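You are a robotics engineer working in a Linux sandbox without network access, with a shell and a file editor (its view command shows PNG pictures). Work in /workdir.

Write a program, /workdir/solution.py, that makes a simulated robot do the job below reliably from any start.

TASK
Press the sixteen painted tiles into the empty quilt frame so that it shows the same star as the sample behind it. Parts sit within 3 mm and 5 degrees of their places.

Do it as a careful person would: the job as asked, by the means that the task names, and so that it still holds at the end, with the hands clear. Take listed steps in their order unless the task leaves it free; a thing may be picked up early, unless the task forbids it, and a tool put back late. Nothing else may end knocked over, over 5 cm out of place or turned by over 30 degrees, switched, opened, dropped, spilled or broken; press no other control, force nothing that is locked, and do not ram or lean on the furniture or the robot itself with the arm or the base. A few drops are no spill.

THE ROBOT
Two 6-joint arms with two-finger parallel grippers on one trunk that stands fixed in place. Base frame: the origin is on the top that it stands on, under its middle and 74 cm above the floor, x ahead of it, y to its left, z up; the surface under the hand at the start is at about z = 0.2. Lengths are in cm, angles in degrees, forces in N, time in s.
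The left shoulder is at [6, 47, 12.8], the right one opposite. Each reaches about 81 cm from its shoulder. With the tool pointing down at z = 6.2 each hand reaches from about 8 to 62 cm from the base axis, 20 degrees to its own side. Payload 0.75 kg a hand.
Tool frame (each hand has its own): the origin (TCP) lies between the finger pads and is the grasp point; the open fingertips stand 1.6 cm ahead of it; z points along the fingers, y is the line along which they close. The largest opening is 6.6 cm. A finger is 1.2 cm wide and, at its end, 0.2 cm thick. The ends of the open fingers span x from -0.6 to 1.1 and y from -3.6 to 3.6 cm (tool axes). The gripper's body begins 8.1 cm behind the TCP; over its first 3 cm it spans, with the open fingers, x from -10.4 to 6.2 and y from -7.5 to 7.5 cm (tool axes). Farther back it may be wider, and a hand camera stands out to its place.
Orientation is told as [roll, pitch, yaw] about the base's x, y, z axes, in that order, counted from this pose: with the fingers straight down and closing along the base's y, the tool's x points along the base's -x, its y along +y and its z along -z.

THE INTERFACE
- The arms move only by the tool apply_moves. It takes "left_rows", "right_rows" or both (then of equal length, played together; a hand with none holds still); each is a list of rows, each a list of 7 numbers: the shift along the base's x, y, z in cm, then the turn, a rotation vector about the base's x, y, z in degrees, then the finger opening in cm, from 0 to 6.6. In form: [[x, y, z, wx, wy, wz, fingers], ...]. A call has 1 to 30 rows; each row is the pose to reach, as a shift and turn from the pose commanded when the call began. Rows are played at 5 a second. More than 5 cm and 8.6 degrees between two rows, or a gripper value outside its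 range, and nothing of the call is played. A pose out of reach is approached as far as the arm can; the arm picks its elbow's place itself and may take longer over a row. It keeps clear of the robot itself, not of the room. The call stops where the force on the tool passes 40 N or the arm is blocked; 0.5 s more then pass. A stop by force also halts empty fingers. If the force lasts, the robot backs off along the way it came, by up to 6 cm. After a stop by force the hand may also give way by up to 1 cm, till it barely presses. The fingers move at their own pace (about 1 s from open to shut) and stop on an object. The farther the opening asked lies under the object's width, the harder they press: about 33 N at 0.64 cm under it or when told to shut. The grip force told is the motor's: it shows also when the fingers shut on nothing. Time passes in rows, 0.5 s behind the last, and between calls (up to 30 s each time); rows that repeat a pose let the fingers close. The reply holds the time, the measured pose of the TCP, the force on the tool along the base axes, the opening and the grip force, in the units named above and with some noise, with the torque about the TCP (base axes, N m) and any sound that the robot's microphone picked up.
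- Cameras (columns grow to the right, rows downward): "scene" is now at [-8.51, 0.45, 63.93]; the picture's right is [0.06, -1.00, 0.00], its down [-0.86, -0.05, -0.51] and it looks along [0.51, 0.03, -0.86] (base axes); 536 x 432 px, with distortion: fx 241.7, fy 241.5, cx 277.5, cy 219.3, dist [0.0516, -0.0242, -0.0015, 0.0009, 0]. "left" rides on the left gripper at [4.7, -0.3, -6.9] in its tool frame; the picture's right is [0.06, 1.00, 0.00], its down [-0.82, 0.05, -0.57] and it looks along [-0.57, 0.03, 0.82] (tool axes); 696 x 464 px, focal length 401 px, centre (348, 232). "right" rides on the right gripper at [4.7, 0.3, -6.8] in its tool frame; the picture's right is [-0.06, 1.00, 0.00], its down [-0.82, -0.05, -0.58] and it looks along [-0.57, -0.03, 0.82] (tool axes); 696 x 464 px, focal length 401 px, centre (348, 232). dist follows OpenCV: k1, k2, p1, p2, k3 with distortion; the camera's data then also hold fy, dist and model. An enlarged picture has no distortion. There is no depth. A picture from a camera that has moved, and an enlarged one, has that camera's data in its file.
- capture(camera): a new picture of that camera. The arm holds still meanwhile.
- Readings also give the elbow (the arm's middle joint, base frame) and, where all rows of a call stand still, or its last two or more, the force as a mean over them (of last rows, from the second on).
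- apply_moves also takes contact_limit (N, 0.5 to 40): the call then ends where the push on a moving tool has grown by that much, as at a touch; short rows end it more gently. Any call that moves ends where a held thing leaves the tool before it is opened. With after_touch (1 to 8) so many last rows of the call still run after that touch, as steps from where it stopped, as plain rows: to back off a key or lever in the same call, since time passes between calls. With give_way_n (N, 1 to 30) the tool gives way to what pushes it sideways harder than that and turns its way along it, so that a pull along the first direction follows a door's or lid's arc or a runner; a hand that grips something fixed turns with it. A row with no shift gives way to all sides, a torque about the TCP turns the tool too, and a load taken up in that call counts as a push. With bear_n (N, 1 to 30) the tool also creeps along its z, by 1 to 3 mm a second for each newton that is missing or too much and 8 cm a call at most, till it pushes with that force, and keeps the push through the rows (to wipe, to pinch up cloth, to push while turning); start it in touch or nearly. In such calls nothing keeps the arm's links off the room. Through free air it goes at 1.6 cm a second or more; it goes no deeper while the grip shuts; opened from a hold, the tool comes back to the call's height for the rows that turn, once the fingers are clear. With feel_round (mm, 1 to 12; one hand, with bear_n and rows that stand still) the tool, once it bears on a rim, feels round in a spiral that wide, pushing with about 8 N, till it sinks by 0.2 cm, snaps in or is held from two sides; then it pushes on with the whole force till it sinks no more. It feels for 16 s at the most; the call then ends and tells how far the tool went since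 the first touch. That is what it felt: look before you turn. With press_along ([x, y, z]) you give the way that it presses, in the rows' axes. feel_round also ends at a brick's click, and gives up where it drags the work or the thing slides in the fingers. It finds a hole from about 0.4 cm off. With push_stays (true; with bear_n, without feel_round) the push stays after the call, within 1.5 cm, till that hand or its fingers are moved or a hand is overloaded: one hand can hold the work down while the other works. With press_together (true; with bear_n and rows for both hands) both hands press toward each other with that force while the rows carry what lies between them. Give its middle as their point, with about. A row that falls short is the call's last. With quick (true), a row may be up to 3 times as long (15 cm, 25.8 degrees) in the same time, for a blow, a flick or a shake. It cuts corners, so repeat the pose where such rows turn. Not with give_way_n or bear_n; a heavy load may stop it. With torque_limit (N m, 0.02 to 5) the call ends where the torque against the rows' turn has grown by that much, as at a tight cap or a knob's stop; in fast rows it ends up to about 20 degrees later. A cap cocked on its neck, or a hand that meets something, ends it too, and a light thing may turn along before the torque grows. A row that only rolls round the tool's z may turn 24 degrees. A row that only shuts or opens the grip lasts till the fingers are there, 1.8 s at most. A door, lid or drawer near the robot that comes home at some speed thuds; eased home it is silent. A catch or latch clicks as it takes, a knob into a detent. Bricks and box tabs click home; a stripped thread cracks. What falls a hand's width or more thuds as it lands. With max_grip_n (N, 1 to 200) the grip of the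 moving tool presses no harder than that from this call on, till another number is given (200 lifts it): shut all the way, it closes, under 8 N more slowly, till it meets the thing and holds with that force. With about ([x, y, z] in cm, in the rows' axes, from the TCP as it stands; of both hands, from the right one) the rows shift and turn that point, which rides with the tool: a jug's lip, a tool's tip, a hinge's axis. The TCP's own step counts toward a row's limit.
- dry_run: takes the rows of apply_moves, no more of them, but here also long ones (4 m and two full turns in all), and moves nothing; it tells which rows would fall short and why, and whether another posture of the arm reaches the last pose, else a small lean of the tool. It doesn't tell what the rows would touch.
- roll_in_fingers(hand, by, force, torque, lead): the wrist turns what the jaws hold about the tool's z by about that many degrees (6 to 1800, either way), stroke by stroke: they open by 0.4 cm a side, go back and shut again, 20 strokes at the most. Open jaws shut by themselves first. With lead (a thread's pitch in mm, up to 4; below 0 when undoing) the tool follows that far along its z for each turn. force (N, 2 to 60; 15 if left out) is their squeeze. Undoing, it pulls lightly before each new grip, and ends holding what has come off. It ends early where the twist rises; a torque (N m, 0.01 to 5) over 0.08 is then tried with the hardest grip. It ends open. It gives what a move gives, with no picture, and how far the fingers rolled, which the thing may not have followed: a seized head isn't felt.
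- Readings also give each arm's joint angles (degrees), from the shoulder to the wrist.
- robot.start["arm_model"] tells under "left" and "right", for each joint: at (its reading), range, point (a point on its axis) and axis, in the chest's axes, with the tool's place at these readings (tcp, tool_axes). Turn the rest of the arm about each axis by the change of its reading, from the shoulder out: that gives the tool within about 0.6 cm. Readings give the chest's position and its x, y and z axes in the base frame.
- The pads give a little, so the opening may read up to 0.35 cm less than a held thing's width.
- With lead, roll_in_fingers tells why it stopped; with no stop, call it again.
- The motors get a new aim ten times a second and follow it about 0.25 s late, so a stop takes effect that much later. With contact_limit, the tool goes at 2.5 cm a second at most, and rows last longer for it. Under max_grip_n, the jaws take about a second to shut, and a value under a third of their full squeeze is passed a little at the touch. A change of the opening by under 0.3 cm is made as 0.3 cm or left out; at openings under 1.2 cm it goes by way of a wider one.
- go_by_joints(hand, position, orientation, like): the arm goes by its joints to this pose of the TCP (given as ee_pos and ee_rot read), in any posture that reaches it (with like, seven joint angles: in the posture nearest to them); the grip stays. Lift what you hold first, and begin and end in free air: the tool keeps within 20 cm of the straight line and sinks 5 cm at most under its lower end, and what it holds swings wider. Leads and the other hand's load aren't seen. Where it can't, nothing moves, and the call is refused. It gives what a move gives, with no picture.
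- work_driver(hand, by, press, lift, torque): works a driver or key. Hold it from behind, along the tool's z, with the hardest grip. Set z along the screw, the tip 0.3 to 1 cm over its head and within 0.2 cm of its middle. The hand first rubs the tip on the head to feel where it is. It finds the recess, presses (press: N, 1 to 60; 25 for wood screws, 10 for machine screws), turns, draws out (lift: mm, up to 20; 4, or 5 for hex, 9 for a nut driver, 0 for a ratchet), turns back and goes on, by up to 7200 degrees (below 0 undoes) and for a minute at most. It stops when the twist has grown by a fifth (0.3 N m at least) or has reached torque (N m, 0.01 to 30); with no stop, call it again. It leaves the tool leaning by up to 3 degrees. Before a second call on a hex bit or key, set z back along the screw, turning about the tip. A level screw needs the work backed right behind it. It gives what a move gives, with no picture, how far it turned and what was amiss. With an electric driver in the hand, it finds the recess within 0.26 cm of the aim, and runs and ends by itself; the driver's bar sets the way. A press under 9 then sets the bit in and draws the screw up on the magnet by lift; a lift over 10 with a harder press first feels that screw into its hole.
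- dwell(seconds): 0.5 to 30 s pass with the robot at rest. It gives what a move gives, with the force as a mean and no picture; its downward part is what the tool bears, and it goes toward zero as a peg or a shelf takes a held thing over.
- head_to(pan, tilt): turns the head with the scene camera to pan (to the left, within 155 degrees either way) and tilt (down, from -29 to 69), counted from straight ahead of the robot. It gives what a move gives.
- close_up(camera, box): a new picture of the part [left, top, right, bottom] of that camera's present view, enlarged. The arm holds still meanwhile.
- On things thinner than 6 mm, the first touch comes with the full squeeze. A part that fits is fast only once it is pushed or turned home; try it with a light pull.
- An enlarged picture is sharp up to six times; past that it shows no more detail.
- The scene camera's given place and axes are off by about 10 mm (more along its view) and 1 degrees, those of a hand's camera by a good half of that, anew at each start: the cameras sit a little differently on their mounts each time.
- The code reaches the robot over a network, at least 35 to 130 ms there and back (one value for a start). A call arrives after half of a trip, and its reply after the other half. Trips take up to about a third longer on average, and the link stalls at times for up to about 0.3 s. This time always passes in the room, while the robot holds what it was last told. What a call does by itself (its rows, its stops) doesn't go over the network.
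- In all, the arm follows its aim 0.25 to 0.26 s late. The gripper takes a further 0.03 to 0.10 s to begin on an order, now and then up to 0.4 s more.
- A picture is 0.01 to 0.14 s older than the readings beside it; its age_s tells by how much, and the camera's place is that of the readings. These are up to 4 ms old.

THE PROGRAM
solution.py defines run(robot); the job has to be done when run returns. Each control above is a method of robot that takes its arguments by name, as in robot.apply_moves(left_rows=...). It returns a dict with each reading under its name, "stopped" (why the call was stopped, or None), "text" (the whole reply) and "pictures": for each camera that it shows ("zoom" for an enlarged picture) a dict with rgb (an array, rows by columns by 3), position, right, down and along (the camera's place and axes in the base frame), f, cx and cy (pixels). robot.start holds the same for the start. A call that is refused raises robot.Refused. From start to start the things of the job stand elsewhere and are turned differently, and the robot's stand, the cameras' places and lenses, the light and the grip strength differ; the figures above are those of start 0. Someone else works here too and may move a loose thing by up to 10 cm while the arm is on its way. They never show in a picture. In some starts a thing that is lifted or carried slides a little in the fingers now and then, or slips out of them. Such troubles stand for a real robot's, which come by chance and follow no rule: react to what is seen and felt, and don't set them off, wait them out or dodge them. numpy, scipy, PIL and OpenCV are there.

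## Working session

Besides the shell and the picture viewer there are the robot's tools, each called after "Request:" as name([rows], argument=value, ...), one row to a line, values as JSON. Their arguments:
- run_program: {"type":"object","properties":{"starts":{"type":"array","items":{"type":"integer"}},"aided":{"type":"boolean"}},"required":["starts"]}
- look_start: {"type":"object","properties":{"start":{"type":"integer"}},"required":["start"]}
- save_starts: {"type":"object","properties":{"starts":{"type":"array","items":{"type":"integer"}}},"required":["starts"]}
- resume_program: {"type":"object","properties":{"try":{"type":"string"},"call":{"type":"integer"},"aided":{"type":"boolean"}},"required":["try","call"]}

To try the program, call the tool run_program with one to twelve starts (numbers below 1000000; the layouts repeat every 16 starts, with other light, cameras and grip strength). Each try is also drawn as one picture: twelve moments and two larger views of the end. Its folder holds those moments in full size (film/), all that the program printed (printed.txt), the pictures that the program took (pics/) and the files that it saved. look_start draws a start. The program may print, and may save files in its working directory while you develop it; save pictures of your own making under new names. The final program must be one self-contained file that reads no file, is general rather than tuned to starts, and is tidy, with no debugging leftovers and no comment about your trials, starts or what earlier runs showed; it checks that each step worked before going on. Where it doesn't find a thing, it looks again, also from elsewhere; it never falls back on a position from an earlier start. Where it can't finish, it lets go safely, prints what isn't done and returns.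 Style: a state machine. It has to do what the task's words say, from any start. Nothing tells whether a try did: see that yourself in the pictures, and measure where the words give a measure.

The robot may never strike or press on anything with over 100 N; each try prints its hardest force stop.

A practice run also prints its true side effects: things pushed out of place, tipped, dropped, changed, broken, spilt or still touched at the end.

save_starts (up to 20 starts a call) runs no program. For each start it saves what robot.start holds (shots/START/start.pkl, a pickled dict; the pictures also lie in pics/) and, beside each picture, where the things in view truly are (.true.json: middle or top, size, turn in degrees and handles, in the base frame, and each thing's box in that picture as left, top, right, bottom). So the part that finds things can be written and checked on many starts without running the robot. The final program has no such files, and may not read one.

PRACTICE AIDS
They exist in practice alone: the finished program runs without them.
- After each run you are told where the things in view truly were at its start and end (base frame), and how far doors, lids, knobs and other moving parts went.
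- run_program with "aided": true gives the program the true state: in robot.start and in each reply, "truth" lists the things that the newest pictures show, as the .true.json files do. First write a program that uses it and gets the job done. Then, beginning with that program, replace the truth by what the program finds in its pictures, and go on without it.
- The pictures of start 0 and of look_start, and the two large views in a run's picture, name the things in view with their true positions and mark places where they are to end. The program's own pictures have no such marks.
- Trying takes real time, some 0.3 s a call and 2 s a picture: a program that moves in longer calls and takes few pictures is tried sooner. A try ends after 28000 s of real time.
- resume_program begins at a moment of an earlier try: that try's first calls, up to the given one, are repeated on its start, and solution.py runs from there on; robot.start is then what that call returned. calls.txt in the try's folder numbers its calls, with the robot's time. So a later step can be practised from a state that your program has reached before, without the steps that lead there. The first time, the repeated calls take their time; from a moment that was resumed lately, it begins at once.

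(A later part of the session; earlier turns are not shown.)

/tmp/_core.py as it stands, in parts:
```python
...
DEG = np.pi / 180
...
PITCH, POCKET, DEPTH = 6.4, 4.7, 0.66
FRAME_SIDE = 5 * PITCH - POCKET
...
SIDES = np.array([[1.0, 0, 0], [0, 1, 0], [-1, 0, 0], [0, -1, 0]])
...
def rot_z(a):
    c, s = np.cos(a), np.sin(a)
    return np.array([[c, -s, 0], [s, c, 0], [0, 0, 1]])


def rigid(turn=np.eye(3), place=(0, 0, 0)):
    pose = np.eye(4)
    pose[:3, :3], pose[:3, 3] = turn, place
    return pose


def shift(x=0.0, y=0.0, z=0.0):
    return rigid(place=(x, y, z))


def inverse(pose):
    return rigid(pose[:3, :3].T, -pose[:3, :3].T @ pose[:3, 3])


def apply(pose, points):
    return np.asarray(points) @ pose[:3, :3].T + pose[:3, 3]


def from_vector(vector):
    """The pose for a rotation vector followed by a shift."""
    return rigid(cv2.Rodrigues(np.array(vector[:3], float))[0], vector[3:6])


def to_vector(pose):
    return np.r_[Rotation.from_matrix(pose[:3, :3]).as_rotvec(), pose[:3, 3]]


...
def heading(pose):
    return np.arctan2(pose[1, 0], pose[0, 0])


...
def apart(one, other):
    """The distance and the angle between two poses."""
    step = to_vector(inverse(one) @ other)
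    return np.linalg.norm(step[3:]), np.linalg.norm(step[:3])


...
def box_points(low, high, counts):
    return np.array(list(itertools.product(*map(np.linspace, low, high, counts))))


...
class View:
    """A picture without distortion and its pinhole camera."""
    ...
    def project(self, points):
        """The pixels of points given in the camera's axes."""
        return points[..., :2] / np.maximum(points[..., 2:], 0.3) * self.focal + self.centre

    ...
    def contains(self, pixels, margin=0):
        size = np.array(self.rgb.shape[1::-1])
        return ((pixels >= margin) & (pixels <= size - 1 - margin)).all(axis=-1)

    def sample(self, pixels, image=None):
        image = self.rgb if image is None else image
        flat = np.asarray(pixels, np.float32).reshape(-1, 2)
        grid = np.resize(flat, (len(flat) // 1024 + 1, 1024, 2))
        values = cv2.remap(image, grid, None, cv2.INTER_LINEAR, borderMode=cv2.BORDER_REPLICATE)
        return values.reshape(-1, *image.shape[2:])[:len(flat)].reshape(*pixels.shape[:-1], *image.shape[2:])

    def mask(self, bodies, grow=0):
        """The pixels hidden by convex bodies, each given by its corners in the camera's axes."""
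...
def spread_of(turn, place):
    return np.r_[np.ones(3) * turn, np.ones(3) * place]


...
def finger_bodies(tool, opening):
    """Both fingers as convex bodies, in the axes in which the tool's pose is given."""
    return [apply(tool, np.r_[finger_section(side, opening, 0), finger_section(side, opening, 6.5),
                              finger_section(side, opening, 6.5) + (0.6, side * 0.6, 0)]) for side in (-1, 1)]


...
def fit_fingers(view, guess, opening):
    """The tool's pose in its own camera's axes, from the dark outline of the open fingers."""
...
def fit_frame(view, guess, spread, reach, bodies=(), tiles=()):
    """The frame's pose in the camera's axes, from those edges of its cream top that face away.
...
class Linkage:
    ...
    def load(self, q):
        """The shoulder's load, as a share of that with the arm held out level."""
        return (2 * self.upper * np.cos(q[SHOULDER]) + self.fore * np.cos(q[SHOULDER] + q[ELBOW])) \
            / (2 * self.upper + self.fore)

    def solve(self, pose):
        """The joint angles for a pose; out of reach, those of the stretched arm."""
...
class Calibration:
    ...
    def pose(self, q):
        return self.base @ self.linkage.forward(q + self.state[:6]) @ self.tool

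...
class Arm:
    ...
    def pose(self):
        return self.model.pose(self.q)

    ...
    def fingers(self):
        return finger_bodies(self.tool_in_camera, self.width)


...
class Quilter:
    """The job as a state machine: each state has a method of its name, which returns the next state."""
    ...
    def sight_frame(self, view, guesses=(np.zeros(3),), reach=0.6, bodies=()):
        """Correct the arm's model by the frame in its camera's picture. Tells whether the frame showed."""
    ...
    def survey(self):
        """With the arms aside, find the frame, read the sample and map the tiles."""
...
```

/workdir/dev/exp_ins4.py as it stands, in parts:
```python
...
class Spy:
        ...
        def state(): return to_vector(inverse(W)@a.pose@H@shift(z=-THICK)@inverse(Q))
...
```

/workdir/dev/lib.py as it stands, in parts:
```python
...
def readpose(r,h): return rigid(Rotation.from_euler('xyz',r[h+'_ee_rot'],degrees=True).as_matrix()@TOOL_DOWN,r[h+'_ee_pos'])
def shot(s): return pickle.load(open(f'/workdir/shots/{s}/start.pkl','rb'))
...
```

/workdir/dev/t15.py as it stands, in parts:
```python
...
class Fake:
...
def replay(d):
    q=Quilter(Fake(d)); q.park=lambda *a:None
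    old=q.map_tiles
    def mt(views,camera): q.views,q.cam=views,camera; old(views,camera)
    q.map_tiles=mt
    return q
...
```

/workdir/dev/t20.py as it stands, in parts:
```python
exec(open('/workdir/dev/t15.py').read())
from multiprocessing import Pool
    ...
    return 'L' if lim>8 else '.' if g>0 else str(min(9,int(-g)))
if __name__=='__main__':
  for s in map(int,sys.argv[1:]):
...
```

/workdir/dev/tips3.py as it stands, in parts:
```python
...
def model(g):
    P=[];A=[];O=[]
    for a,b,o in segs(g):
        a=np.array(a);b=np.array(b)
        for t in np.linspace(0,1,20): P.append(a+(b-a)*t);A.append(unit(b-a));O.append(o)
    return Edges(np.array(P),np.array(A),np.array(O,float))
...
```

View /workdir/dev/a.png

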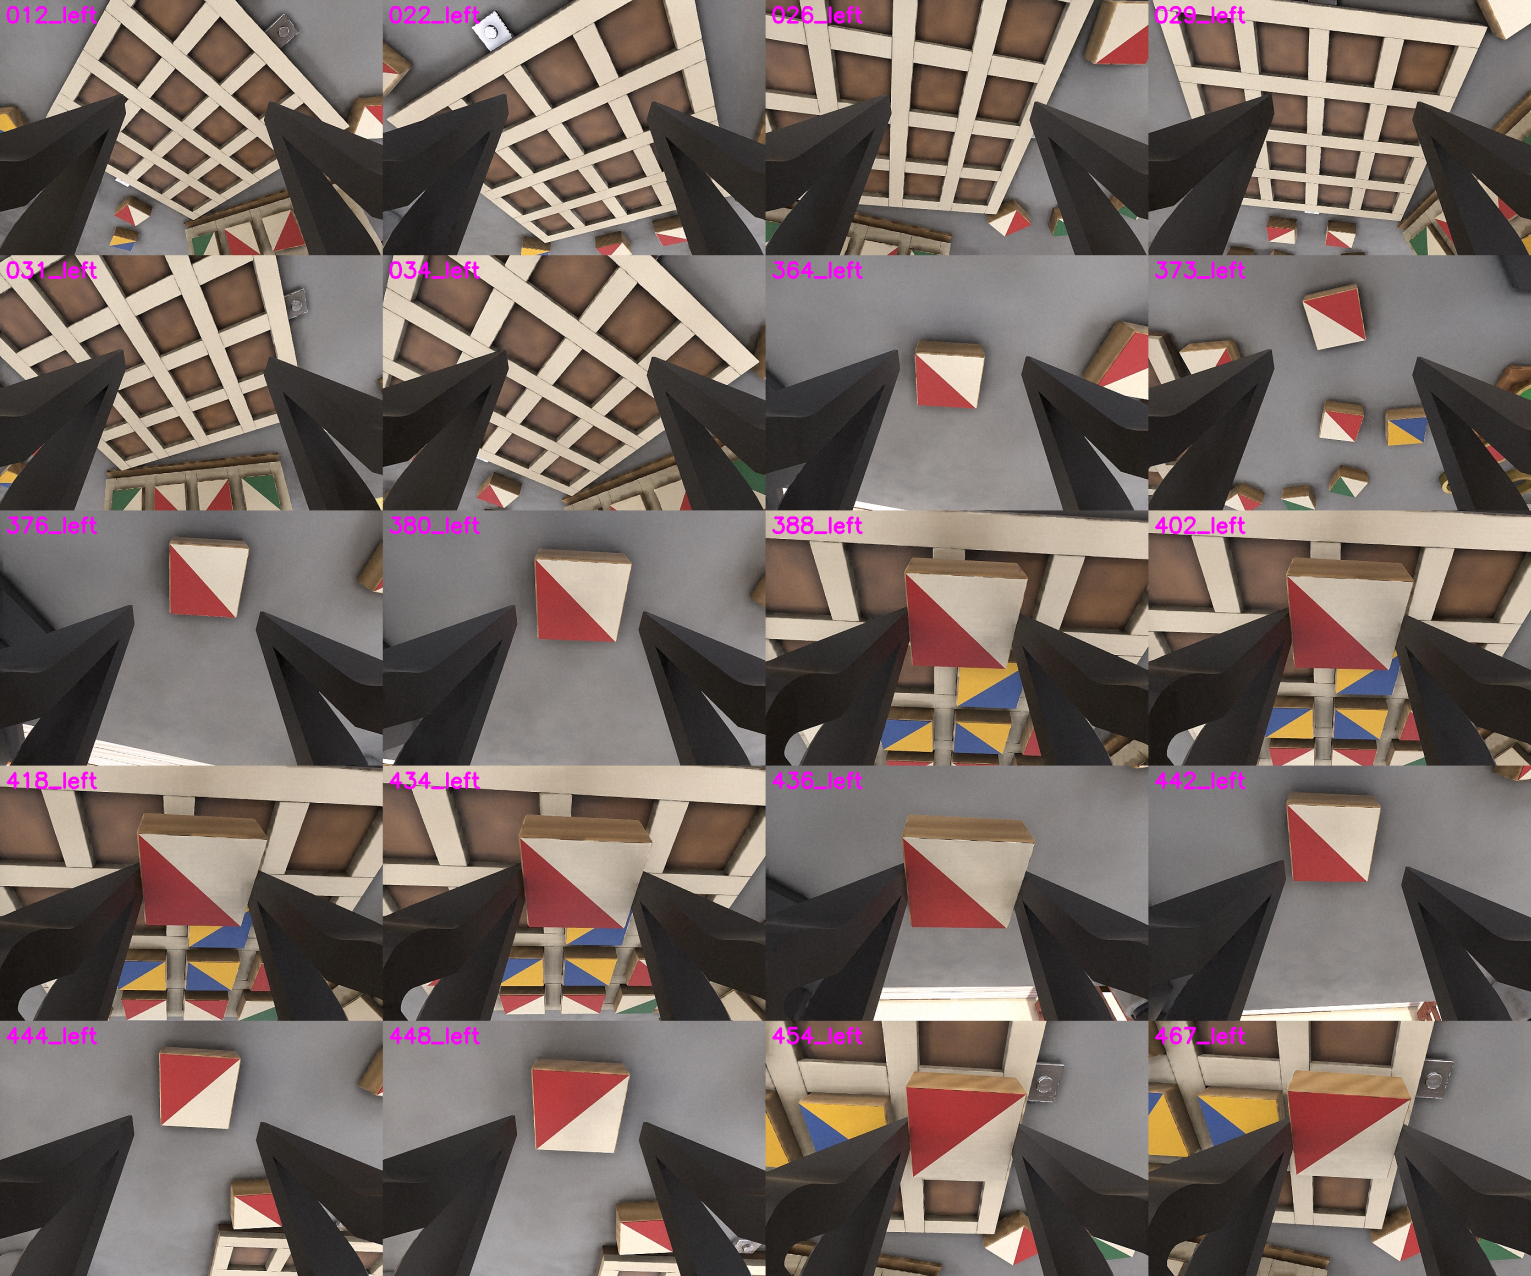

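Request:
save_starts(starts=[402,411])

```text
shots/402: start.pkl, pics/000_scene.true.json, pics/000_right.true.json, pics/000_left.true.json
shots/411: start.pkl, pics/000_scene.true.json, pics/000_right.true.json, pics/000_left.true.json
```

```bash
cd /workdir; cat dev/t15.py; cat src/d_tiles.py; head -24 runs/029_start402/trace.txt | cut -c1-200
```

```text
exec(open('/workdir/dev/lib.py').read())
class Fake:
    class Refused(Exception): pass
    def __init__(s,d):
        s.d=d; s.start=shot(100); s.S=surveys(d); s.k=-1
        s.scenes=sorted((x[:-4] for x in os.listdir(d+'/pics') if x.endswith('scene.png')),key=lambda x:int(x.split('_')[0]))[1:]
    def head_to(s,**k): s.k+=1; s.z=list(s.S[s.k])
    def capture(s,camera): return {'pictures':{'scene':load(s.d+'/pics',s.scenes[s.k])}}
    def close_up(s,**k): return {'pictures':{'zoom':load(s.d+'/pics',s.z.pop(0))}}
def replay(d):
    q=Quilter(Fake(d)); q.park=lambda *a:None
    old=q.map_tiles
    def mt(views,camera): q.views,q.cam=views,camera; old(views,camera)
    q.map_tiles=mt
    return q
def report(q):
    T=q.table
    print(' loose',len(T.loose),' '.join(f'{str(x.colour)[0]}({x.place[0]:.0f},{x.place[1]:.0f}|{x.support:.2f})' for x in T.loose),'strays',[x[:2,3] for x in T.strays])
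COLOURS = ("red", "green", "blue")
PAINT = 4.465


def log_colours(rgb):
    """log(R/G), log(B/G) and log brightness, which keep paints apart under any light."""
    logs = np.log(np.maximum(rgb, 0) + 4)
    return np.stack([logs[..., 0] - logs[..., 1], logs[..., 2] - logs[..., 1], logs.max(-1)], -1)


def is_colour(rgb, name):
    red, blue, light = np.moveaxis(log_colours(rgb), -1, 0)
    lit = light > np.log(38)
    if name == "red":
        return lit & (red > 0.7) & (blue > -0.33)
    if name == "green":
        return lit & (red < -0.23) & (blue < -0.12) & (blue > -0.6)
    if name == "blue":
        return lit & (blue - red > 0.38) & (red < -0.03) & (blue > 0.15)
    if name == "yellow":
        return lit & (blue < -0.68) & (red > -0.1) & (red < 0.44)
    return (light > np.log(85)) & (red > -0.12) & (red < 0.2) & (blue > -0.3) & (blue < 0.06)


def partner(colour):
    return "yellow" if colour == "blue" else "cream"


TILE_EDGES = join_edges([square_edges(np.zeros(3), PAINT, 1, 0.16),
                         Edges.of([((-1.9, 1.9, 0), (1.9, -1.9, 0), (-1, -1, 0))], 0.2)])
ON_COLOUR = TILE_EDGES.points[:, :2].sum(1) > -0.01
# Blur shifts the seen edges of light and dark paint unequally, which must not pass for a tilt.
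TILE_SLACK = 0.12 * np.array([(x * x - y * y, 2 * x * y) for x, y, _ in TILE_EDGES.outward])
HALF_POINTS = np.array([[x, y, 0] for x in np.linspace(-1.2, 1.9, 9) for y in np.linspace(-1.2, 1.9, 9)
                        if x + y > 0.6])


def paint_share(view, pose, colour, hidden=None):
    """How much of what can be seen of a tile's two halves has the right paint, and their colours."""
    shares, paints = [], []
    for name, points in ((colour, HALF_POINTS), (partner(colour), -HALF_POINTS)):
        pixels = view.project(apply(pose, points))
        pixels = pixels[view.contains(pixels)]
        if hidden is not None and len(pixels):
            pixels = pixels[view.sample(pixels, hidden) == 0]
        seen = view.sample(pixels) if len(pixels) > 3 else np.zeros((1, 3))
        right = is_colour(seen, name)
        shares.append(right.mean())
        paints.append(np.percentile(seen[right], 60, axis=0) if right.any() else None)
    return min(shares), paints


def find_paint_ends(view, pixels, normals, reach, paints, hidden):
    """Where each given paint ends outward near the given pixels."""
    steps, colours, line = profiles(view, pixels, normals, reach.max() + 2)
    strength = 2 * np.linalg.norm(gaussian_filter1d(colours, 1.5, axis=1, order=1), axis=2)
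    unlike = (log_colours(colours) - log_colours(paints)[:, None]) / (0.2, 0.17, 0.35)
    alike = np.exp(-0.5 * (unlike ** 2).sum(2))
    inside = np.minimum(np.roll(alike, 5, axis=1), np.roll(alike, 8, axis=1))
    outside = np.minimum(np.roll(alike, -3, axis=1), np.roll(alike, -6, axis=1))
    allowed = (np.abs(steps) <= reach[:, None]) & view.contains(line, 3) & (inside > 0.12)
    if hidden is not None:
        allowed &= view.sample(line, hidden) == 0
    offsets, heights = peaks(steps, strength, allowed * (inside + 0.3) * (1.1 - outside))
    return offsets, heights > 6


def fit_tile(view, guess, spread, reach, colour, hidden=None):
    """A tile's pose in the camera's axes, from the outline and the diagonal of its painted face."""
    pose, result = guess, Fit(guess, 0.0)
    for stage in [r for r in (1.2, 0.7, 0.35) if r < reach * 1.5] + [0.15, 0.07]:
        _, paints = paint_share(view, pose, colour, hidden)
        pixels, normals, scale = TILE_EDGES.in_picture(view, pose)
        shown = view.contains(pixels, 6)
        if hidden is not None:
            shown &= view.sample(pixels - 3 * normals, hidden) == 0
        if paints[0] is None or paints[1] is None or shown.sum() < 30:
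            return Fit(guess, 0.0)
        pixels, normals, reaches = pixels[shown], normals[shown], np.clip(stage * scale[shown], 1.8, 60)
        offsets, found = find_paint_ends(view, pixels, normals, reaches,
                                         np.where(ON_COLOUR[shown, None], *paints), hidden)
        targets = pixels + normals * offsets[:, None]
        noise = np.maximum(reaches[found] / 2.5, 0.7) if stage > 0.1 else np.full(found.sum(), 0.7)
        used = np.flatnonzero(shown)[found]
        pose, misses, covariance = solve_pose(view, pose, TILE_EDGES.points[used], targets[found], normals[found],
                                              noise, guess, spread, TILE_SLACK[used] * scale[used, None])
        good = int((np.abs(misses) < 1).sum())
        result = Fit(pose, good / max(shown.sum(), 70), good, covariance)
    result.support *= min(1.0, paint_share(view, pose, colour, hidden)[0] / 0.8)
    return result


def coloured_triangles(view, least_area=60):
    """The red, green and blue triangles of a picture as (colour, three corner pixels)."""
    smooth = cv2.GaussianBlur(view.rgb, (0, 0), 0.9)
    triangles = []
    for colour in COLOURS:
        mask = cv2.morphologyEx(is_colour(smooth, colour).astype(np.uint8), cv2.MORPH_OPEN, np.ones((2, 2), np.uint8))
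        for outline in cv2.findContours(mask, cv2.RETR_EXTERNAL, cv2.CHAIN_APPROX_NONE)[0]:
            area = cv2.contourArea(outline)
            if area < least_area or not view.contains(outline[:, 0], 1).all():
                continue
            enclosed, corners = cv2.minEnclosingTriangle(cv2.convexHull(outline).astype(np.float32))
            if area > 0.74 * enclosed:
                triangles.append((colour, corners[:, 0].astype(float)))
    return triangles


def on_level(view, camera, pixels, height):
    """Where the rays through pixels meet a level plane."""
    rays = view.rays(pixels) @ camera[:3, :3].T
    return camera[:3, 3] + rays * ((height - camera[2, 3]) / np.minimum(rays[..., 2:], -1e-3))


def tile_on_level(view, camera, corners, height):
    """The pose of a level tile whose coloured half has these corner pixels, and that half's size."""
    points = on_level(view, camera, corners, height)
    opposite = np.linalg.norm(np.roll(points, 1, 0) - np.roll(points, 2, 0), axis=1)
    tip, one, other = np.roll(points, -opposite.argmax(), 0)
    middle, diagonal = (one + other) / 2, unit(one - other)
    toward = np.cross(UP, diagonal) * np.sign(np.cross(UP, diagonal) @ (tip - middle))
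    size = np.sqrt(abs(np.cross(one - tip, other - tip)[2]))
    return rigid(rot_z(np.arctan2(toward[1], toward[0]) - 45 * DEG), middle), size


@dataclass(eq=False)
class Tile:
    """A tile and its pose in the base frame; its colour is None unless it faces up."""
    colour: str
    pose: np.ndarray
    support: float = 1.0

    @property
    def place(self):
        return self.pose[:3, 3]

    @property
    def face_up(self):
        return slope(self.pose) < 55 * DEG

    @property
    def face_down(self):
        return slope(self.pose) > 135 * DEG


def find_tiles(view, camera):
    """The face-up tiles in a distant picture, each fitted as lying on the table."""
    tiles = []
    for colour, corners in coloured_triangles(view):
        pose, size = tile_on_level(view, camera, corners, THICK)
        if 0.6 < size / PAINT < 1.4:
            spread = np.array([1 * DEG, 1 * DEG, 8 * DEG, 0.5, 0.5, 0.1])
            fits = [fit_tile(view, inverse(camera) @ pose, spread * (lean, lean, 1, 1, 1, 1), 0.7, colour)
                    for lean in (1, 15)]
            fit = fits[1] if fits[1].support > fits[0].support + 0.2 else fits[0]
            if fit.support > 0.45:
                tiles.append(Tile(colour, camera @ fit.pose, fit.support))
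    return tiles


def find_near_tiles(view, camera, hidden, expected):
    """The tiles in a hand's picture, however they lie; one expected tile is also sought directly."""
    guesses = [(expected.colour, expected.pose, reach) for reach in (0.35, 1.2)]
    for colour, corners in coloured_triangles(view, 1500):
        size = tile_on_level(view, camera, corners, THICK)[1]
        height = camera[2, 3] - (camera[2, 3] - THICK) * PAINT / max(size, 1)
        guesses.append((colour, tile_on_level(view, camera, corners, height)[0], 0.7))
    tiles = []
    for colour, pose, reach in guesses:
        for lean in (2 * DEG, 15 * DEG):
            spread = np.array([lean, lean, 8 * DEG, 1, 1, 0.8])
            fit = fit_tile(view, inverse(camera) @ pose, spread, reach, colour, hidden)
            if fit.support > 0.5:
                tiles.append(Tile(colour, camera @ fit.pose, fit.support))
            if fit.support > 0.75:
                break
    return distinct(tiles)


def distinct(tiles):
    """The best sighting of each tile."""
    kept = []
    for tile in sorted(tiles, key=lambda tile: -tile.support):
        if all(np.linalg.norm(tile.place - other.place) > 2 for other in kept):
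            kept.append(tile)
    return kept


def search_frame(view, camera):
    """A first guess at the frame's pose in the base frame, by matching its grid to a plan view."""
    step = 0.3
    xs, ys = np.arange(5, 70, step), np.arange(-40, 40, step)
    plan = np.stack([*np.meshgrid(xs, ys, indexing="ij"), np.full((len(xs), len(ys)), FRAME_TOP)], -1)
    plan = view.sample(view.project(apply(inverse(camera), plan)), view.rgb[..., 1].copy())
    axis = np.arange(-52, 53) * step
    grid = np.stack(np.meshgrid(axis, axis, indexing="ij"), -1)
    best = (0.0, None)
    for turn in np.arange(-44, 45, 2) * DEG:
        local = grid @ rot_z(turn)[:2, :2]
        on_wall = (np.abs((local + PITCH / 2) % PITCH - PITCH / 2) < (PITCH - POCKET) / 2).any(-1)
        pattern = on_wall & (np.abs(local) < FRAME_SIDE / 2).all(-1)
        _, score, _, (j, i) = cv2.minMaxLoc(cv2.matchTemplate(plan, pattern.astype(np.float32), cv2.TM_CCOEFF_NORMED))
        if score > best[0]:
            best = (score, rigid(rot_z(turn), (xs[i + 52], ys[j + 52], FRAME_TOP)))
    return best[1] if best[0] > 0.35 else None


def sample_lattice(centres, seed, legs):
    """The picture-to-lattice homography grown from one tile, and the lattice places of its members."""
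    to_lattice = np.linalg.inv(np.r_[np.c_[legs * PITCH / TILE, seed], [[0, 0, 1]]])
    for radius in (1.3, 2.3, 3.3, 3.3):
        places = cv2.perspectiveTransform(centres[None], to_lattice)[0]
        members = (np.abs(places - places.round()).max(1) < 0.28) & (np.abs(places).max(1) < radius)
        if members.sum() < 6:
            return None, np.zeros((0, 2))
        to_lattice = cv2.findHomography(centres[members], places[members].round())[0]
        if to_lattice is None:
            return None, np.zeros((0, 2))
    return to_lattice, places[members].round()


def read_sample(view, camera, frame):
    """The sample's pattern as {cell: (colour, turn)} and its board's pose, or None if unreadable."""
    halves = []
    for _, corners in coloured_triangles(view):
        local = apply(inverse(frame), on_level(view, camera, corners.mean(0), THICK))
        if local[0] > FRAME_SIDE / 2:
            opposite = np.linalg.norm(np.roll(corners, 1, 0) - np.roll(corners, 2, 0), axis=1)
            tip, one, other = np.roll(corners, -opposite.argmax(), 0)
            across, down = sorted((one - tip, other - tip), key=lambda leg: abs(unit(leg)[1]))
            halves.append(((one + other) / 2, np.c_[across * np.sign(across[0]), down * np.sign(down[1])] * 1.04))
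    centres = np.array([centre for centre, _ in halves])
    lattices = [sample_lattice(centres, *half) for half in halves]
    lattices = [(h, places) for h, places in lattices if len(places) >= 12 and (np.ptp(places, axis=0) == 3).all()]
    if not lattices:
        return None
    to_lattice, places = max(lattices, key=lambda lattice: len(lattice[1]))

    def pixels_of(points):
        lattice = places.min(0) + 1.5 - points[:, 1::-1] / PITCH
        return cv2.perspectiveTransform(lattice[None], np.linalg.inv(to_lattice))[0]

    pattern = {}
    for cell in CELLS:
        readings = []
        for turn in np.arange(4) * 90 * DEG:
            half = (HALF_POINTS + HALF_POINTS.mean(0)) / 2 @ rot_z(turn).T
            one, other = (view.sample(pixels_of(cell_centre(cell) + sign * half)) for sign in (1, -1))
            readings += [(min(is_colour(one, colour).mean(), is_colour(other, partner(colour)).mean()), colour, turn)
                         for colour in COLOURS]
        runner_up, best = sorted(readings)[-2:]
        if best[0] < 0.65 or best[0] - runner_up[0] < 0.15:
            return None
        pattern[cell] = best[1:]
    points = np.array([cell_centre(cell) for cell in CELLS])
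    _, turn, place = cv2.solvePnP(points, view.rays(pixels_of(points))[:, :2].copy(), np.eye(3), None,
                                  flags=cv2.SOLVEPNP_IPPE)
    return pattern, camera @ from_vector(np.r_[turn.ravel(), place.ravel()])


SURVEY t=0 call=0
     miss [-0.31  0.07  0.48] 19
  filled 0 rechecked set() strays []
  loose 16 r(24,-33,1.9|1.0) g(46,32,1.9|1.0) r(33,30,1.9|1.0) g(15,11,1.9|1.0) r(34,-41,1.9|1.0) g(17,-27,1.9|1.0) r(21,28,1.9|1.0) b(20,-17,1.9|0.9) r(42,-21,1.9|0.9) r(26,17,1.9|0.9) g(52,24,1.9|0.
CALIBRATE t=10 call=8
     miss [-0.02  0.17 -0.86] 18
  frame False 0.14 68 [-1.45  1.48 -1.73  0.32 -0.19 -0.08]
  frame False 0.22 82 [-1.03 -0.84  0.25 -0.94 -0.43 -0.9 ]
  frame True 0.09 42 [ 1.   -0.46  2.7   0.45  0.44 -0.3 ]
     miss [-0.24 -0.25 -1.04] 24
  frame True 0.99 477 [-0.22  0.51  0.04 -0.22 -0.08  0.06]
  frame True 1.0 555 [ 0.09  0.02  0.03  0.02  0.01 -0.01]
  friction [0.28 0.89 0.39 0.15 0.14 0.24] offsets [ 0.75 -0.3  -0.19 -3.48 -1.93 -2.82]
CALIBRATE t=48 call=25
     miss [-0.2  -0.42  0.91] 20
     miss [ 0.13 -0.43 -0.65] 17
  frame True 0.16 76 [ 0.08  2.3  -0.92 -0.13 -0.07  0.52]
  frame True 1.0 448 [-0.24  0.65 -0.02 -0.2   0.01 -0.02]
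  frame True 1.0 434 [-0.06 -0.01  0.04  0.03 -0.03  0.  ]
  friction [0.32 1.05 0.59 0.19 0.06 0.32] offsets [-0.32  0.22 -0.23 -0.09 -0.64 -0.16]
PLAN t=86 call=41
  job right red [ 34.11 -41.36   1.92] slope 1  -> (1, 3) lean 0 effort 0.0+0.0 cpu 0.7
APPROACH t=86 call=41
     miss [-0.5   0.3   0.76] 16
```

```bash
cd /workdir; cat > dev/t21.py <<'E'
exec(open('/workdir/dev/t15.py').read())
from multiprocessing import Pool
S=shot(100)
MOUNT={h:inverse(View(S['pictures'][h]).pose)@readpose(S,h) for h in ('left','right')}
def one(d):
    cv2.setNumThreads(1)
    try:
        q=replay(d); q.survey()
        if q.table.frame is None: return []
    except Exception as e: return []
    out=[]
    for h in ('left','right'):
        n=sorted((x[:-4] for x in os.listdir(d+'/pics') if x.endswith(h+'.png') and not x.startswith('000')),key=lambda x:int(x.split('_')[0]))
        n=[x for x in n if int(x.split('_')[0])<50][:3 if 'start402' not in d else 6]
        tic=None
        for x in n:
            v=View(load(d+'/pics',x))
            if tic is None:
                f=fit_fingers(v,MOUNT[h],6.6); tic=f.pose; fs=f.support
            out.append(dict(dir=d,name=x,frame=q.table.frame,tic=tic,fs=fs,loose=[t.pose for t in q.table.loose],mount=q.mount))
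    return out
if __name__=='__main__':
    ds=[d for d in sorted(glob.glob('/workdir/runs/0*')) if int(os.path.basename(d)[:3])>=15]
    with Pool(os.cpu_count()) as p: R=sum(p.map(one,ds),[])
    pickle.dump(R,open('/workdir/dev/calset.pkl','wb')); print(len(ds),len(R),os.cpu_count())
    seen={}
    for r in R: seen[r['dir']]=r
    print(' '.join(f"{os.path.basename(d)[9:]}:({r['frame'][0,3]:.1f},{r['frame'][1,3]:.1f},{heading(r['frame'])/DEG:.1f})" for d,r in seen.items()))
    print('finger support',np.percentile([r['fs'] for r in R],[0,1,5,50]))
E
time OMP_NUM_THREADS=1 OPENBLAS_NUM_THREADS=1 python3 dev/t21.py
```

```text
67 406 2
10:(34.2,-9.5,0.6) 11:(36.3,-2.5,0.5) 12:(32.6,4.6,0.7) 13:(34.5,-3.1,0.8) 14:(29.5,4.1,0.5) 15:(34.7,-1.6,-0.4) 5:(36.4,-1.3,0.3) 6:(30.2,1.7,-1.1) 7:(36.5,-2.3,-0.2) 8:(36.1,-1.8,0.4) 9:(35.5,-1.0,1.1) 17:(33.1,4.7,-0.1) 19:(35.9,-3.9,-0.3) 24:(34.3,-3.0,-0.1) 26:(35.1,-12.4,-0.5) 28:(30.7,2.7,1.5) 30:(31.7,2.7,-0.4) 200:(34.1,-2.8,0.0) 33:(29.6,4.5,0.0) 35:(35.0,-1.4,0.4) 40:(36.4,-1.3,-0.3) 42:(35.7,-11.7,0.3) 44:(30.4,2.0,-0.7) 46:(32.1,4.3,0.2) 201:(35.7,-1.7,0.2) 202:(35.9,-10.5,1.0) 203:(35.6,-0.5,0.3) 204:(32.0,4.4,-0.2) 205:(36.8,-1.0,0.2) 206:(32.1,4.5,0.5) 207:(36.6,-2.4,-0.4) 208:(35.7,4.6,-0.1) 209:(30.9,3.5,-0.7) 210:(36.7,-2.9,-0.4) 211:(34.2,-2.0,-0.4) 212:(36.4,-1.3,0.8) 201:(35.7,-1.7,0.2) 202:(35.9,-10.5,1.0) 209:(30.9,3.5,-0.7) 48:(35.6,2.8,-0.7) 49:(28.6,1.7,-0.2) 57:(36.6,-2.6,-0.4) 59:(37.8,-3.5,-0.6) 50:(35.6,-4.2,-1.1) 51:(35.0,-1.7,0.5) 52:(36.7,-1.5,1.5) 53:(37.1,-1.7,0.3) 54:(32.1,2.6,-0.1) 55:(37.8,-3.5,-1.4) 56:(34.5,-2.7,-0.8) 58:(37.2,-12.7,0.7) 60:(30.3,3.8,-0.2) 61:(36.6,-1.8,0.5) 400:(34.8,1.5,-1.3) 401:(30.1,2.0,0.5) 402:(37.1,-1.2,-0.1) 403:(35.4,-1.0,0.1) 404:(34.3,-2.7,0.7) 405:(35.1,-3.3,0.2) 406:(31.9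,4.3,-0.3) 407:(33.9,-1.3,-0.1) 408:(34.2,-1.8,-0.3) 409:(36.2,-1.3,-0.2) 410:(37.6,-12.2,-0.6) 411:(39.4,-2.0,-0.1) 402:(37.1,-1.2,-0.1) 411:(39.4,-2.0,-0.1)
finger support [0.59 0.63 0.72 0.88]
real	0m54.027s
user	1m33.552s
sys	0m2.278s
```

```bash
cd /workdir; cat > dev/t22.py <<'E'
exec(open('/workdir/dev/lib.py').read())
from multiprocessing import Pool
PLAN_STEP=0.3
def frame_pattern(turn):
    axis = np.arange(-54, 55) * PLAN_STEP
    local = np.stack(np.meshgrid(axis, axis, indexing="ij"), -1) @ rot_z(turn)[:2, :2]
    on_wall = (np.abs((local + PITCH / 2) % PITCH - PITCH / 2) < (PITCH - POCKET) / 2).any(-1)
    return (on_wall & (np.abs(local) < FRAME_SIDE / 2).all(-1)).astype(np.float32)
def search_frame2(view, guesses, reach, turns, bodies=()):
    patterns=[frame_pattern(t) for t in turns]
    axis=np.arange(-54-round(reach/PLAN_STEP),55+round(reach/PLAN_STEP))*PLAN_STEP
    plane=np.stack([*np.meshgrid(axis,axis,indexing='ij'),np.zeros((len(axis),)*2)],-1)
    green,hidden=view.rgb[...,1].copy(),view.mask(bodies,4)
    found=[]
    for guess in guesses:
        pixels=view.project(apply(guess,plane))
        shown=view.contains(pixels)&(view.sample(pixels,hidden)==0)
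        plan=view.sample(pixels,green)
        plan=np.where(shown,plan-plan[shown].mean(),0).astype(np.float32)
        for turn,pattern in zip(turns,patterns):
            _,score,_,(j,i)=cv2.minMaxLoc(cv2.matchTemplate(plan,pattern,cv2.TM_CCOEFF_NORMED))
            found.append((score,guess@rigid(rot_z(turn),(axis[i+54],axis[j+54],0))))
    return sorted(found,key=lambda f:-f[0])
def old(v,g,bodies):
    return max((fit_frame(v,g@rigid(place=p),spread_of(3.6*DEG,1.8),1.2,bodies) for p in box_points((-2.4,-2.4,0),(2.4,2.4,0),(3,3,1))),key=lambda f:f.count*f.support)
def new(v,g,bodies,top=4):
    gs=[g@from_vector(np.r_[a*DEG,b*DEG,0,0,0,z]) for a,b,z in box_points((-5,-5,-2),(5,5,2),(3,3,3))]
    c=search_frame2(v,gs,9,np.arange(-9,10,3)*DEG,bodies)
    fits=[fit_frame(v,p,spread_of(3.6*DEG,1.8),1.2,bodies) for s,p in c[:top]]
    best=max(fits,key=lambda f:f.count*f.support)
    nb=[fit_frame(v,best.pose@rigid(place=s*PITCH),spread_of(1*DEG,.5),.3,bodies) for s in SIDES]
    return best,[f.support for f in fits],c[0][0],nb
def one(a):
    cv2.setNumThreads(1)
    r,seed=a
    v=View(load(r['dir']+'/pics',r['name'])); cam=v.pose
    g=inverse(cam)@r['frame']
    if seed:
        rng=np.random.default_rng(seed); g=from_vector(np.r_[rng.normal(0,1.5*DEG,3),rng.normal(0,.3,3)])@g@shift(*rng.normal(0,1.2,2))
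    bodies=finger_bodies(r['tic'],6.6)
    t=time.process_time(); o=old(v,g,bodies); t1=time.process_time(); n,sup,sc,nb=new(v,g,bodies); t2=time.process_time()
    return dict(dir=r['dir'],name=r['name'],old=o.support,new=n.support,count=n.count,sup=sup,score=sc,same=apart(o.pose,n.pose)[0],err=to_vector(inverse(g)@n.pose)/U,t=(t1-t,t2-t1),nb=max(f.support for f in nb),nbq=max(f.support*f.count for f in nb)/max(n.support*n.count,1))
if __name__=='__main__':
    R=pickle.load(open('/workdir/dev/calset.pkl','rb')); pert=int(sys.argv[1])
    with Pool(2) as p: O=p.map(one,[(r,pert*(i+1)) for i,r in enumerate(R)])
    print('time',np.mean([o['t'] for o in O],0))
    print('old <.6',sum(o['old']<.6 for o in O),'old wrong',sum(o['old']>=.6 and o['same']>1 for o in O),'of',len(O))
    print('new pct',np.percentile([o['new'] for o in O],[0,1,5,25,50]),'neighbour',np.percentile([o['nb'] for o in O],[50,95,99,100]),'nbq',np.percentile([o['nbq'] for o in O],[50,95,99,100]))
    print('first candidate ok',np.mean([o['sup'][0]>.9 for o in O]))
    E=np.array([o['err'] for o in O if o['new']>.9]); print('err std',E.std(0),'max',abs(E).max(0))
    for o in O:
        if o['new']<.93 or o['nbq']>.9 or (o['old']>=.6 and o['same']>1): print(o['dir'][-13:],o['name'],'old %.2f new %.2f score %.2f same %.1f nb %.2f'%(o['old'],o['new'],o['score'],o['same'],o['nb']),o['count'],np.array(o['sup']),o['err'])
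E
time OMP_NUM_THREADS=1 OPENBLAS_NUM_THREADS=1 python3 dev/t22.py 0
```

```text
time [0.23 0.4 ]
old <.6 46 old wrong 15 of 406
new pct [0.98 0.98 0.98 0.99 1.  ] neighbour [0.95 1.   1.   1.  ] nbq [0.76 0.87 0.88 0.89]
first candidate ok 0.9827586206896551
err std [2.06 1.91 2.51 1.41 1.38 0.72] max [4.71 4.96 6.13 3.95 3.97 2.05]
s/015_start14 041_right old 0.95 new 1.00 score 0.65 same 6.4 nb 1.00 491 [1. 1. 1. 1.] [-0.58 -4.17  0.8   2.79 -0.46  0.46]
s/016_start17 031_right old 0.75 new 1.00 score 0.68 same 6.4 nb 0.97 476 [1. 1. 1. 1.] [-4.05 -2.3   5.38 -1.61 -3.03  0.16]
s/018_start33 041_right old 0.96 new 1.00 score 0.59 same 6.4 nb 1.00 539 [1. 1. 1. 1.] [-3.15 -2.1   5.58  2.99 -1.44  0.41]
/019_start203 012_left old 0.85 new 0.99 score 0.62 same 6.4 nb 0.88 497 [0.99 0.99 0.99 0.99] [-1.   -3.1  -1.81  0.07 -3.3   0.86]
/019_start203 026_left old 0.86 new 1.00 score 0.63 same 6.4 nb 0.97 455 [1. 1. 1. 1.] [-1.31 -3.31 -1.79  0.48 -3.97  0.89]
/019_start208 031_right old 0.74 new 1.00 score 0.61 same 6.4 nb 0.96 456 [1. 1. 1. 1.] [-3.28 -1.67  1.8   0.84 -3.56 -0.52]
/019_start208 045_right old 0.78 new 1.00 score 0.51 same 6.4 nb 0.95 431 [1. 1. 1. 1.] [-3.23 -1.02  1.68  1.28 -3.31 -0.74]
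s/025_start49 012_left old 0.83 new 0.99 score 0.59 same 6.4 nb 0.94 489 [0.99 0.99 0.99 0.99] [ 3.38 -0.98  2.93  3.95  3.27 -0.86]
s/025_start49 026_left old 0.95 new 1.00 score 0.62 same 6.4 nb 0.95 429 [1. 1. 1. 1.] [ 3.2  -1.23  3.09  3.39  3.43 -0.26]
s/025_start49 041_right old 0.94 new 1.00 score 0.55 same 6.4 nb 0.99 467 [1. 1. 1. 1.] [-2.78 -1.73  5.16  3.03  1.27  0.22]
s/026_start50 012_left old 0.78 new 0.99 score 0.67 same 6.4 nb 0.92 477 [0.99 0.99 0.99 0.99] [ 4.34 -1.7  -3.58  1.6   3.1  -1.21]
/028_start411 030_right old 0.80 new 1.00 score 0.59 same 6.4 nb 0.91 467 [1. 1. 1. 1.] [-0.3   3.26 -2.79 -3.25 -1.03 -0.67]
/028_start411 040_right old 0.69 new 1.00 score 0.53 same 6.4 nb 0.98 370 [1.   1.   1.   0.94] [-0.81  3.02 -2.72 -3.34 -1.38 -0.52]
/029_start411 030_right old 0.80 new 1.00 score 0.59 same 6.4 nb 0.91 464 [1. 1. 1. 1.] [-0.32  3.26 -2.81 -3.25 -1.05 -0.68]
/029_start411 040_right old 0.70 new 1.00 score 0.52 same 6.4 nb 0.99 369 [1.   1.   0.94 1.  ] [-0.8   3.02 -2.72 -3.35 -1.37 -0.53]
real	2m13.317s
user	4m21.052s
sys	0m1.352s
```

```bash
cd /workdir; cat > dev/t23.py <<'E'
exec(open('/workdir/dev/t15.py').read())
d='/workdir/runs/028_start402'; S=shot(402)
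F=Fake(d); F.start=S; q=Quilter(F); q.park=lambda *a:None; q.survey()
arm=q.arms[0]; q.arm=arm
mount=inverse(View(S['pictures']['left']).pose)@readpose(S,'left')
n=0
for x in ['012_left','022_left','026_left','029_left','031_left','034_left']:
    v=View(load(d+'/pics',x)); arm.reading=v.pose@mount; arm.q=arm.linkage.solve(arm.reading); arm.width=6.6
    if arm.tool_in_camera is None:
        f=fit_fingers(v,mount,6.6); arm.tool_in_camera=f.pose; print('fingers',f.support,to_vector(inverse(mount)@f.pose)/U)
    g=box_points((-2.4,-2.4,0),(2.4,2.4,0),(3,3,1)) if not n else np.zeros((1,3))
    b=arm.fingers()
    fit=max((fit_frame(v,inverse(arm.camera)@q.table.frame@rigid(place=p),spread_of(3.6*DEG,1.8),1.2,b) for p in g),key=lambda f:f.count*f.support)
    e=to_vector(inverse(inverse(arm.camera)@q.table.frame)@fit.pose)/U
    r=q.sight_frame(v,g,1.2); n+=r; print(x,r,round(fit.support,2),fit.count,e,arm.model.state[:6]/DEG,arm.model.state[9:12])
E
python3 dev/t23.py; OMP_NUM_THREADS=1 OPENBLAS_NUM_THREADS=1 python3 dev/t22.py 1 | cut -c1-170 | awk 'NR<=5 || !/same 6.4/'
```

```text
fingers 0.9492753623188406 [ 0.05 -0.17 -0.16 -0.71  0.13  0.46]
012_left True 0.61 348 [ 3.33 -1.45 -4.68  3.5  -0.24 -0.7 ] [-0.15 -0.48 -0.05 -3.   -1.35 -3.19] [-2.96  0.67 -0.04]
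022_left False 0.55 221 [ 0.17  0.11  0.17 -0.02 -0.18  0.09] [-0.15 -0.48 -0.05 -3.   -1.35 -3.19] [-2.96  0.67 -0.04]
026_left False 0.52 215 [ 1.45  0.12  0.74 -0.07  0.13 -0.03] [-0.15 -0.48 -0.05 -3.   -1.35 -3.19] [-2.96  0.67 -0.04]
029_left True 0.62 308 [ 0.17 -0.11  0.12 -0.02 -0.13  0.1 ] [ 0.01  0.32 -0.81 -3.09 -1.41 -2.74] [-3.17  0.79  0.18]
031_left False 0.5 231 [-0.74  1.08 -0.39 -0.04  0.09 -0.07] [ 0.01  0.32 -0.81 -3.09 -1.41 -2.74] [-3.17  0.79  0.18]
034_left False 0.55 245 [ 0.05 -0.05 -0.08 -0.08  0.05  0.01] [ 0.01  0.32 -0.81 -3.09 -1.41 -2.74] [-3.17  0.79  0.18]
time [0.19 0.34]
old <.6 65 old wrong 55 of 406
new pct [0.8  0.98 0.98 0.99 1.  ] neighbour [0.95 1.   1.   1.  ] nbq [0.76 0.87 0.88 1.36]
first candidate ok 0.9852216748768473
err std [2.59 2.45 3.02 1.93 1.98 0.83] max [8.08 6.82 8.75 6.27 6.64 2.37]
s/016_start24 030_right old 0.81 new 1.00 score 0.65 same 9.0 nb 0.93 526 [1. 1. 1. 1.] [ 2.57 -2.46 -0.21  3.61  2.3   1.55]
s/018_start44 045_right old 0.26 new 0.80 score 0.51 same 2.8 nb 0.99 418 [0.8 0.8 0.8 0.8] [-4.52  2.06 -3.26 -4.32 -1.01  1.26]
/028_start409 012_left old 0.75 new 0.99 score 0.63 same 9.1 nb 0.89 526 [0.99 0.99 0.99 0.99] [-2.86  5.77  0.57 -3.84 -3.85  0.16]
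```

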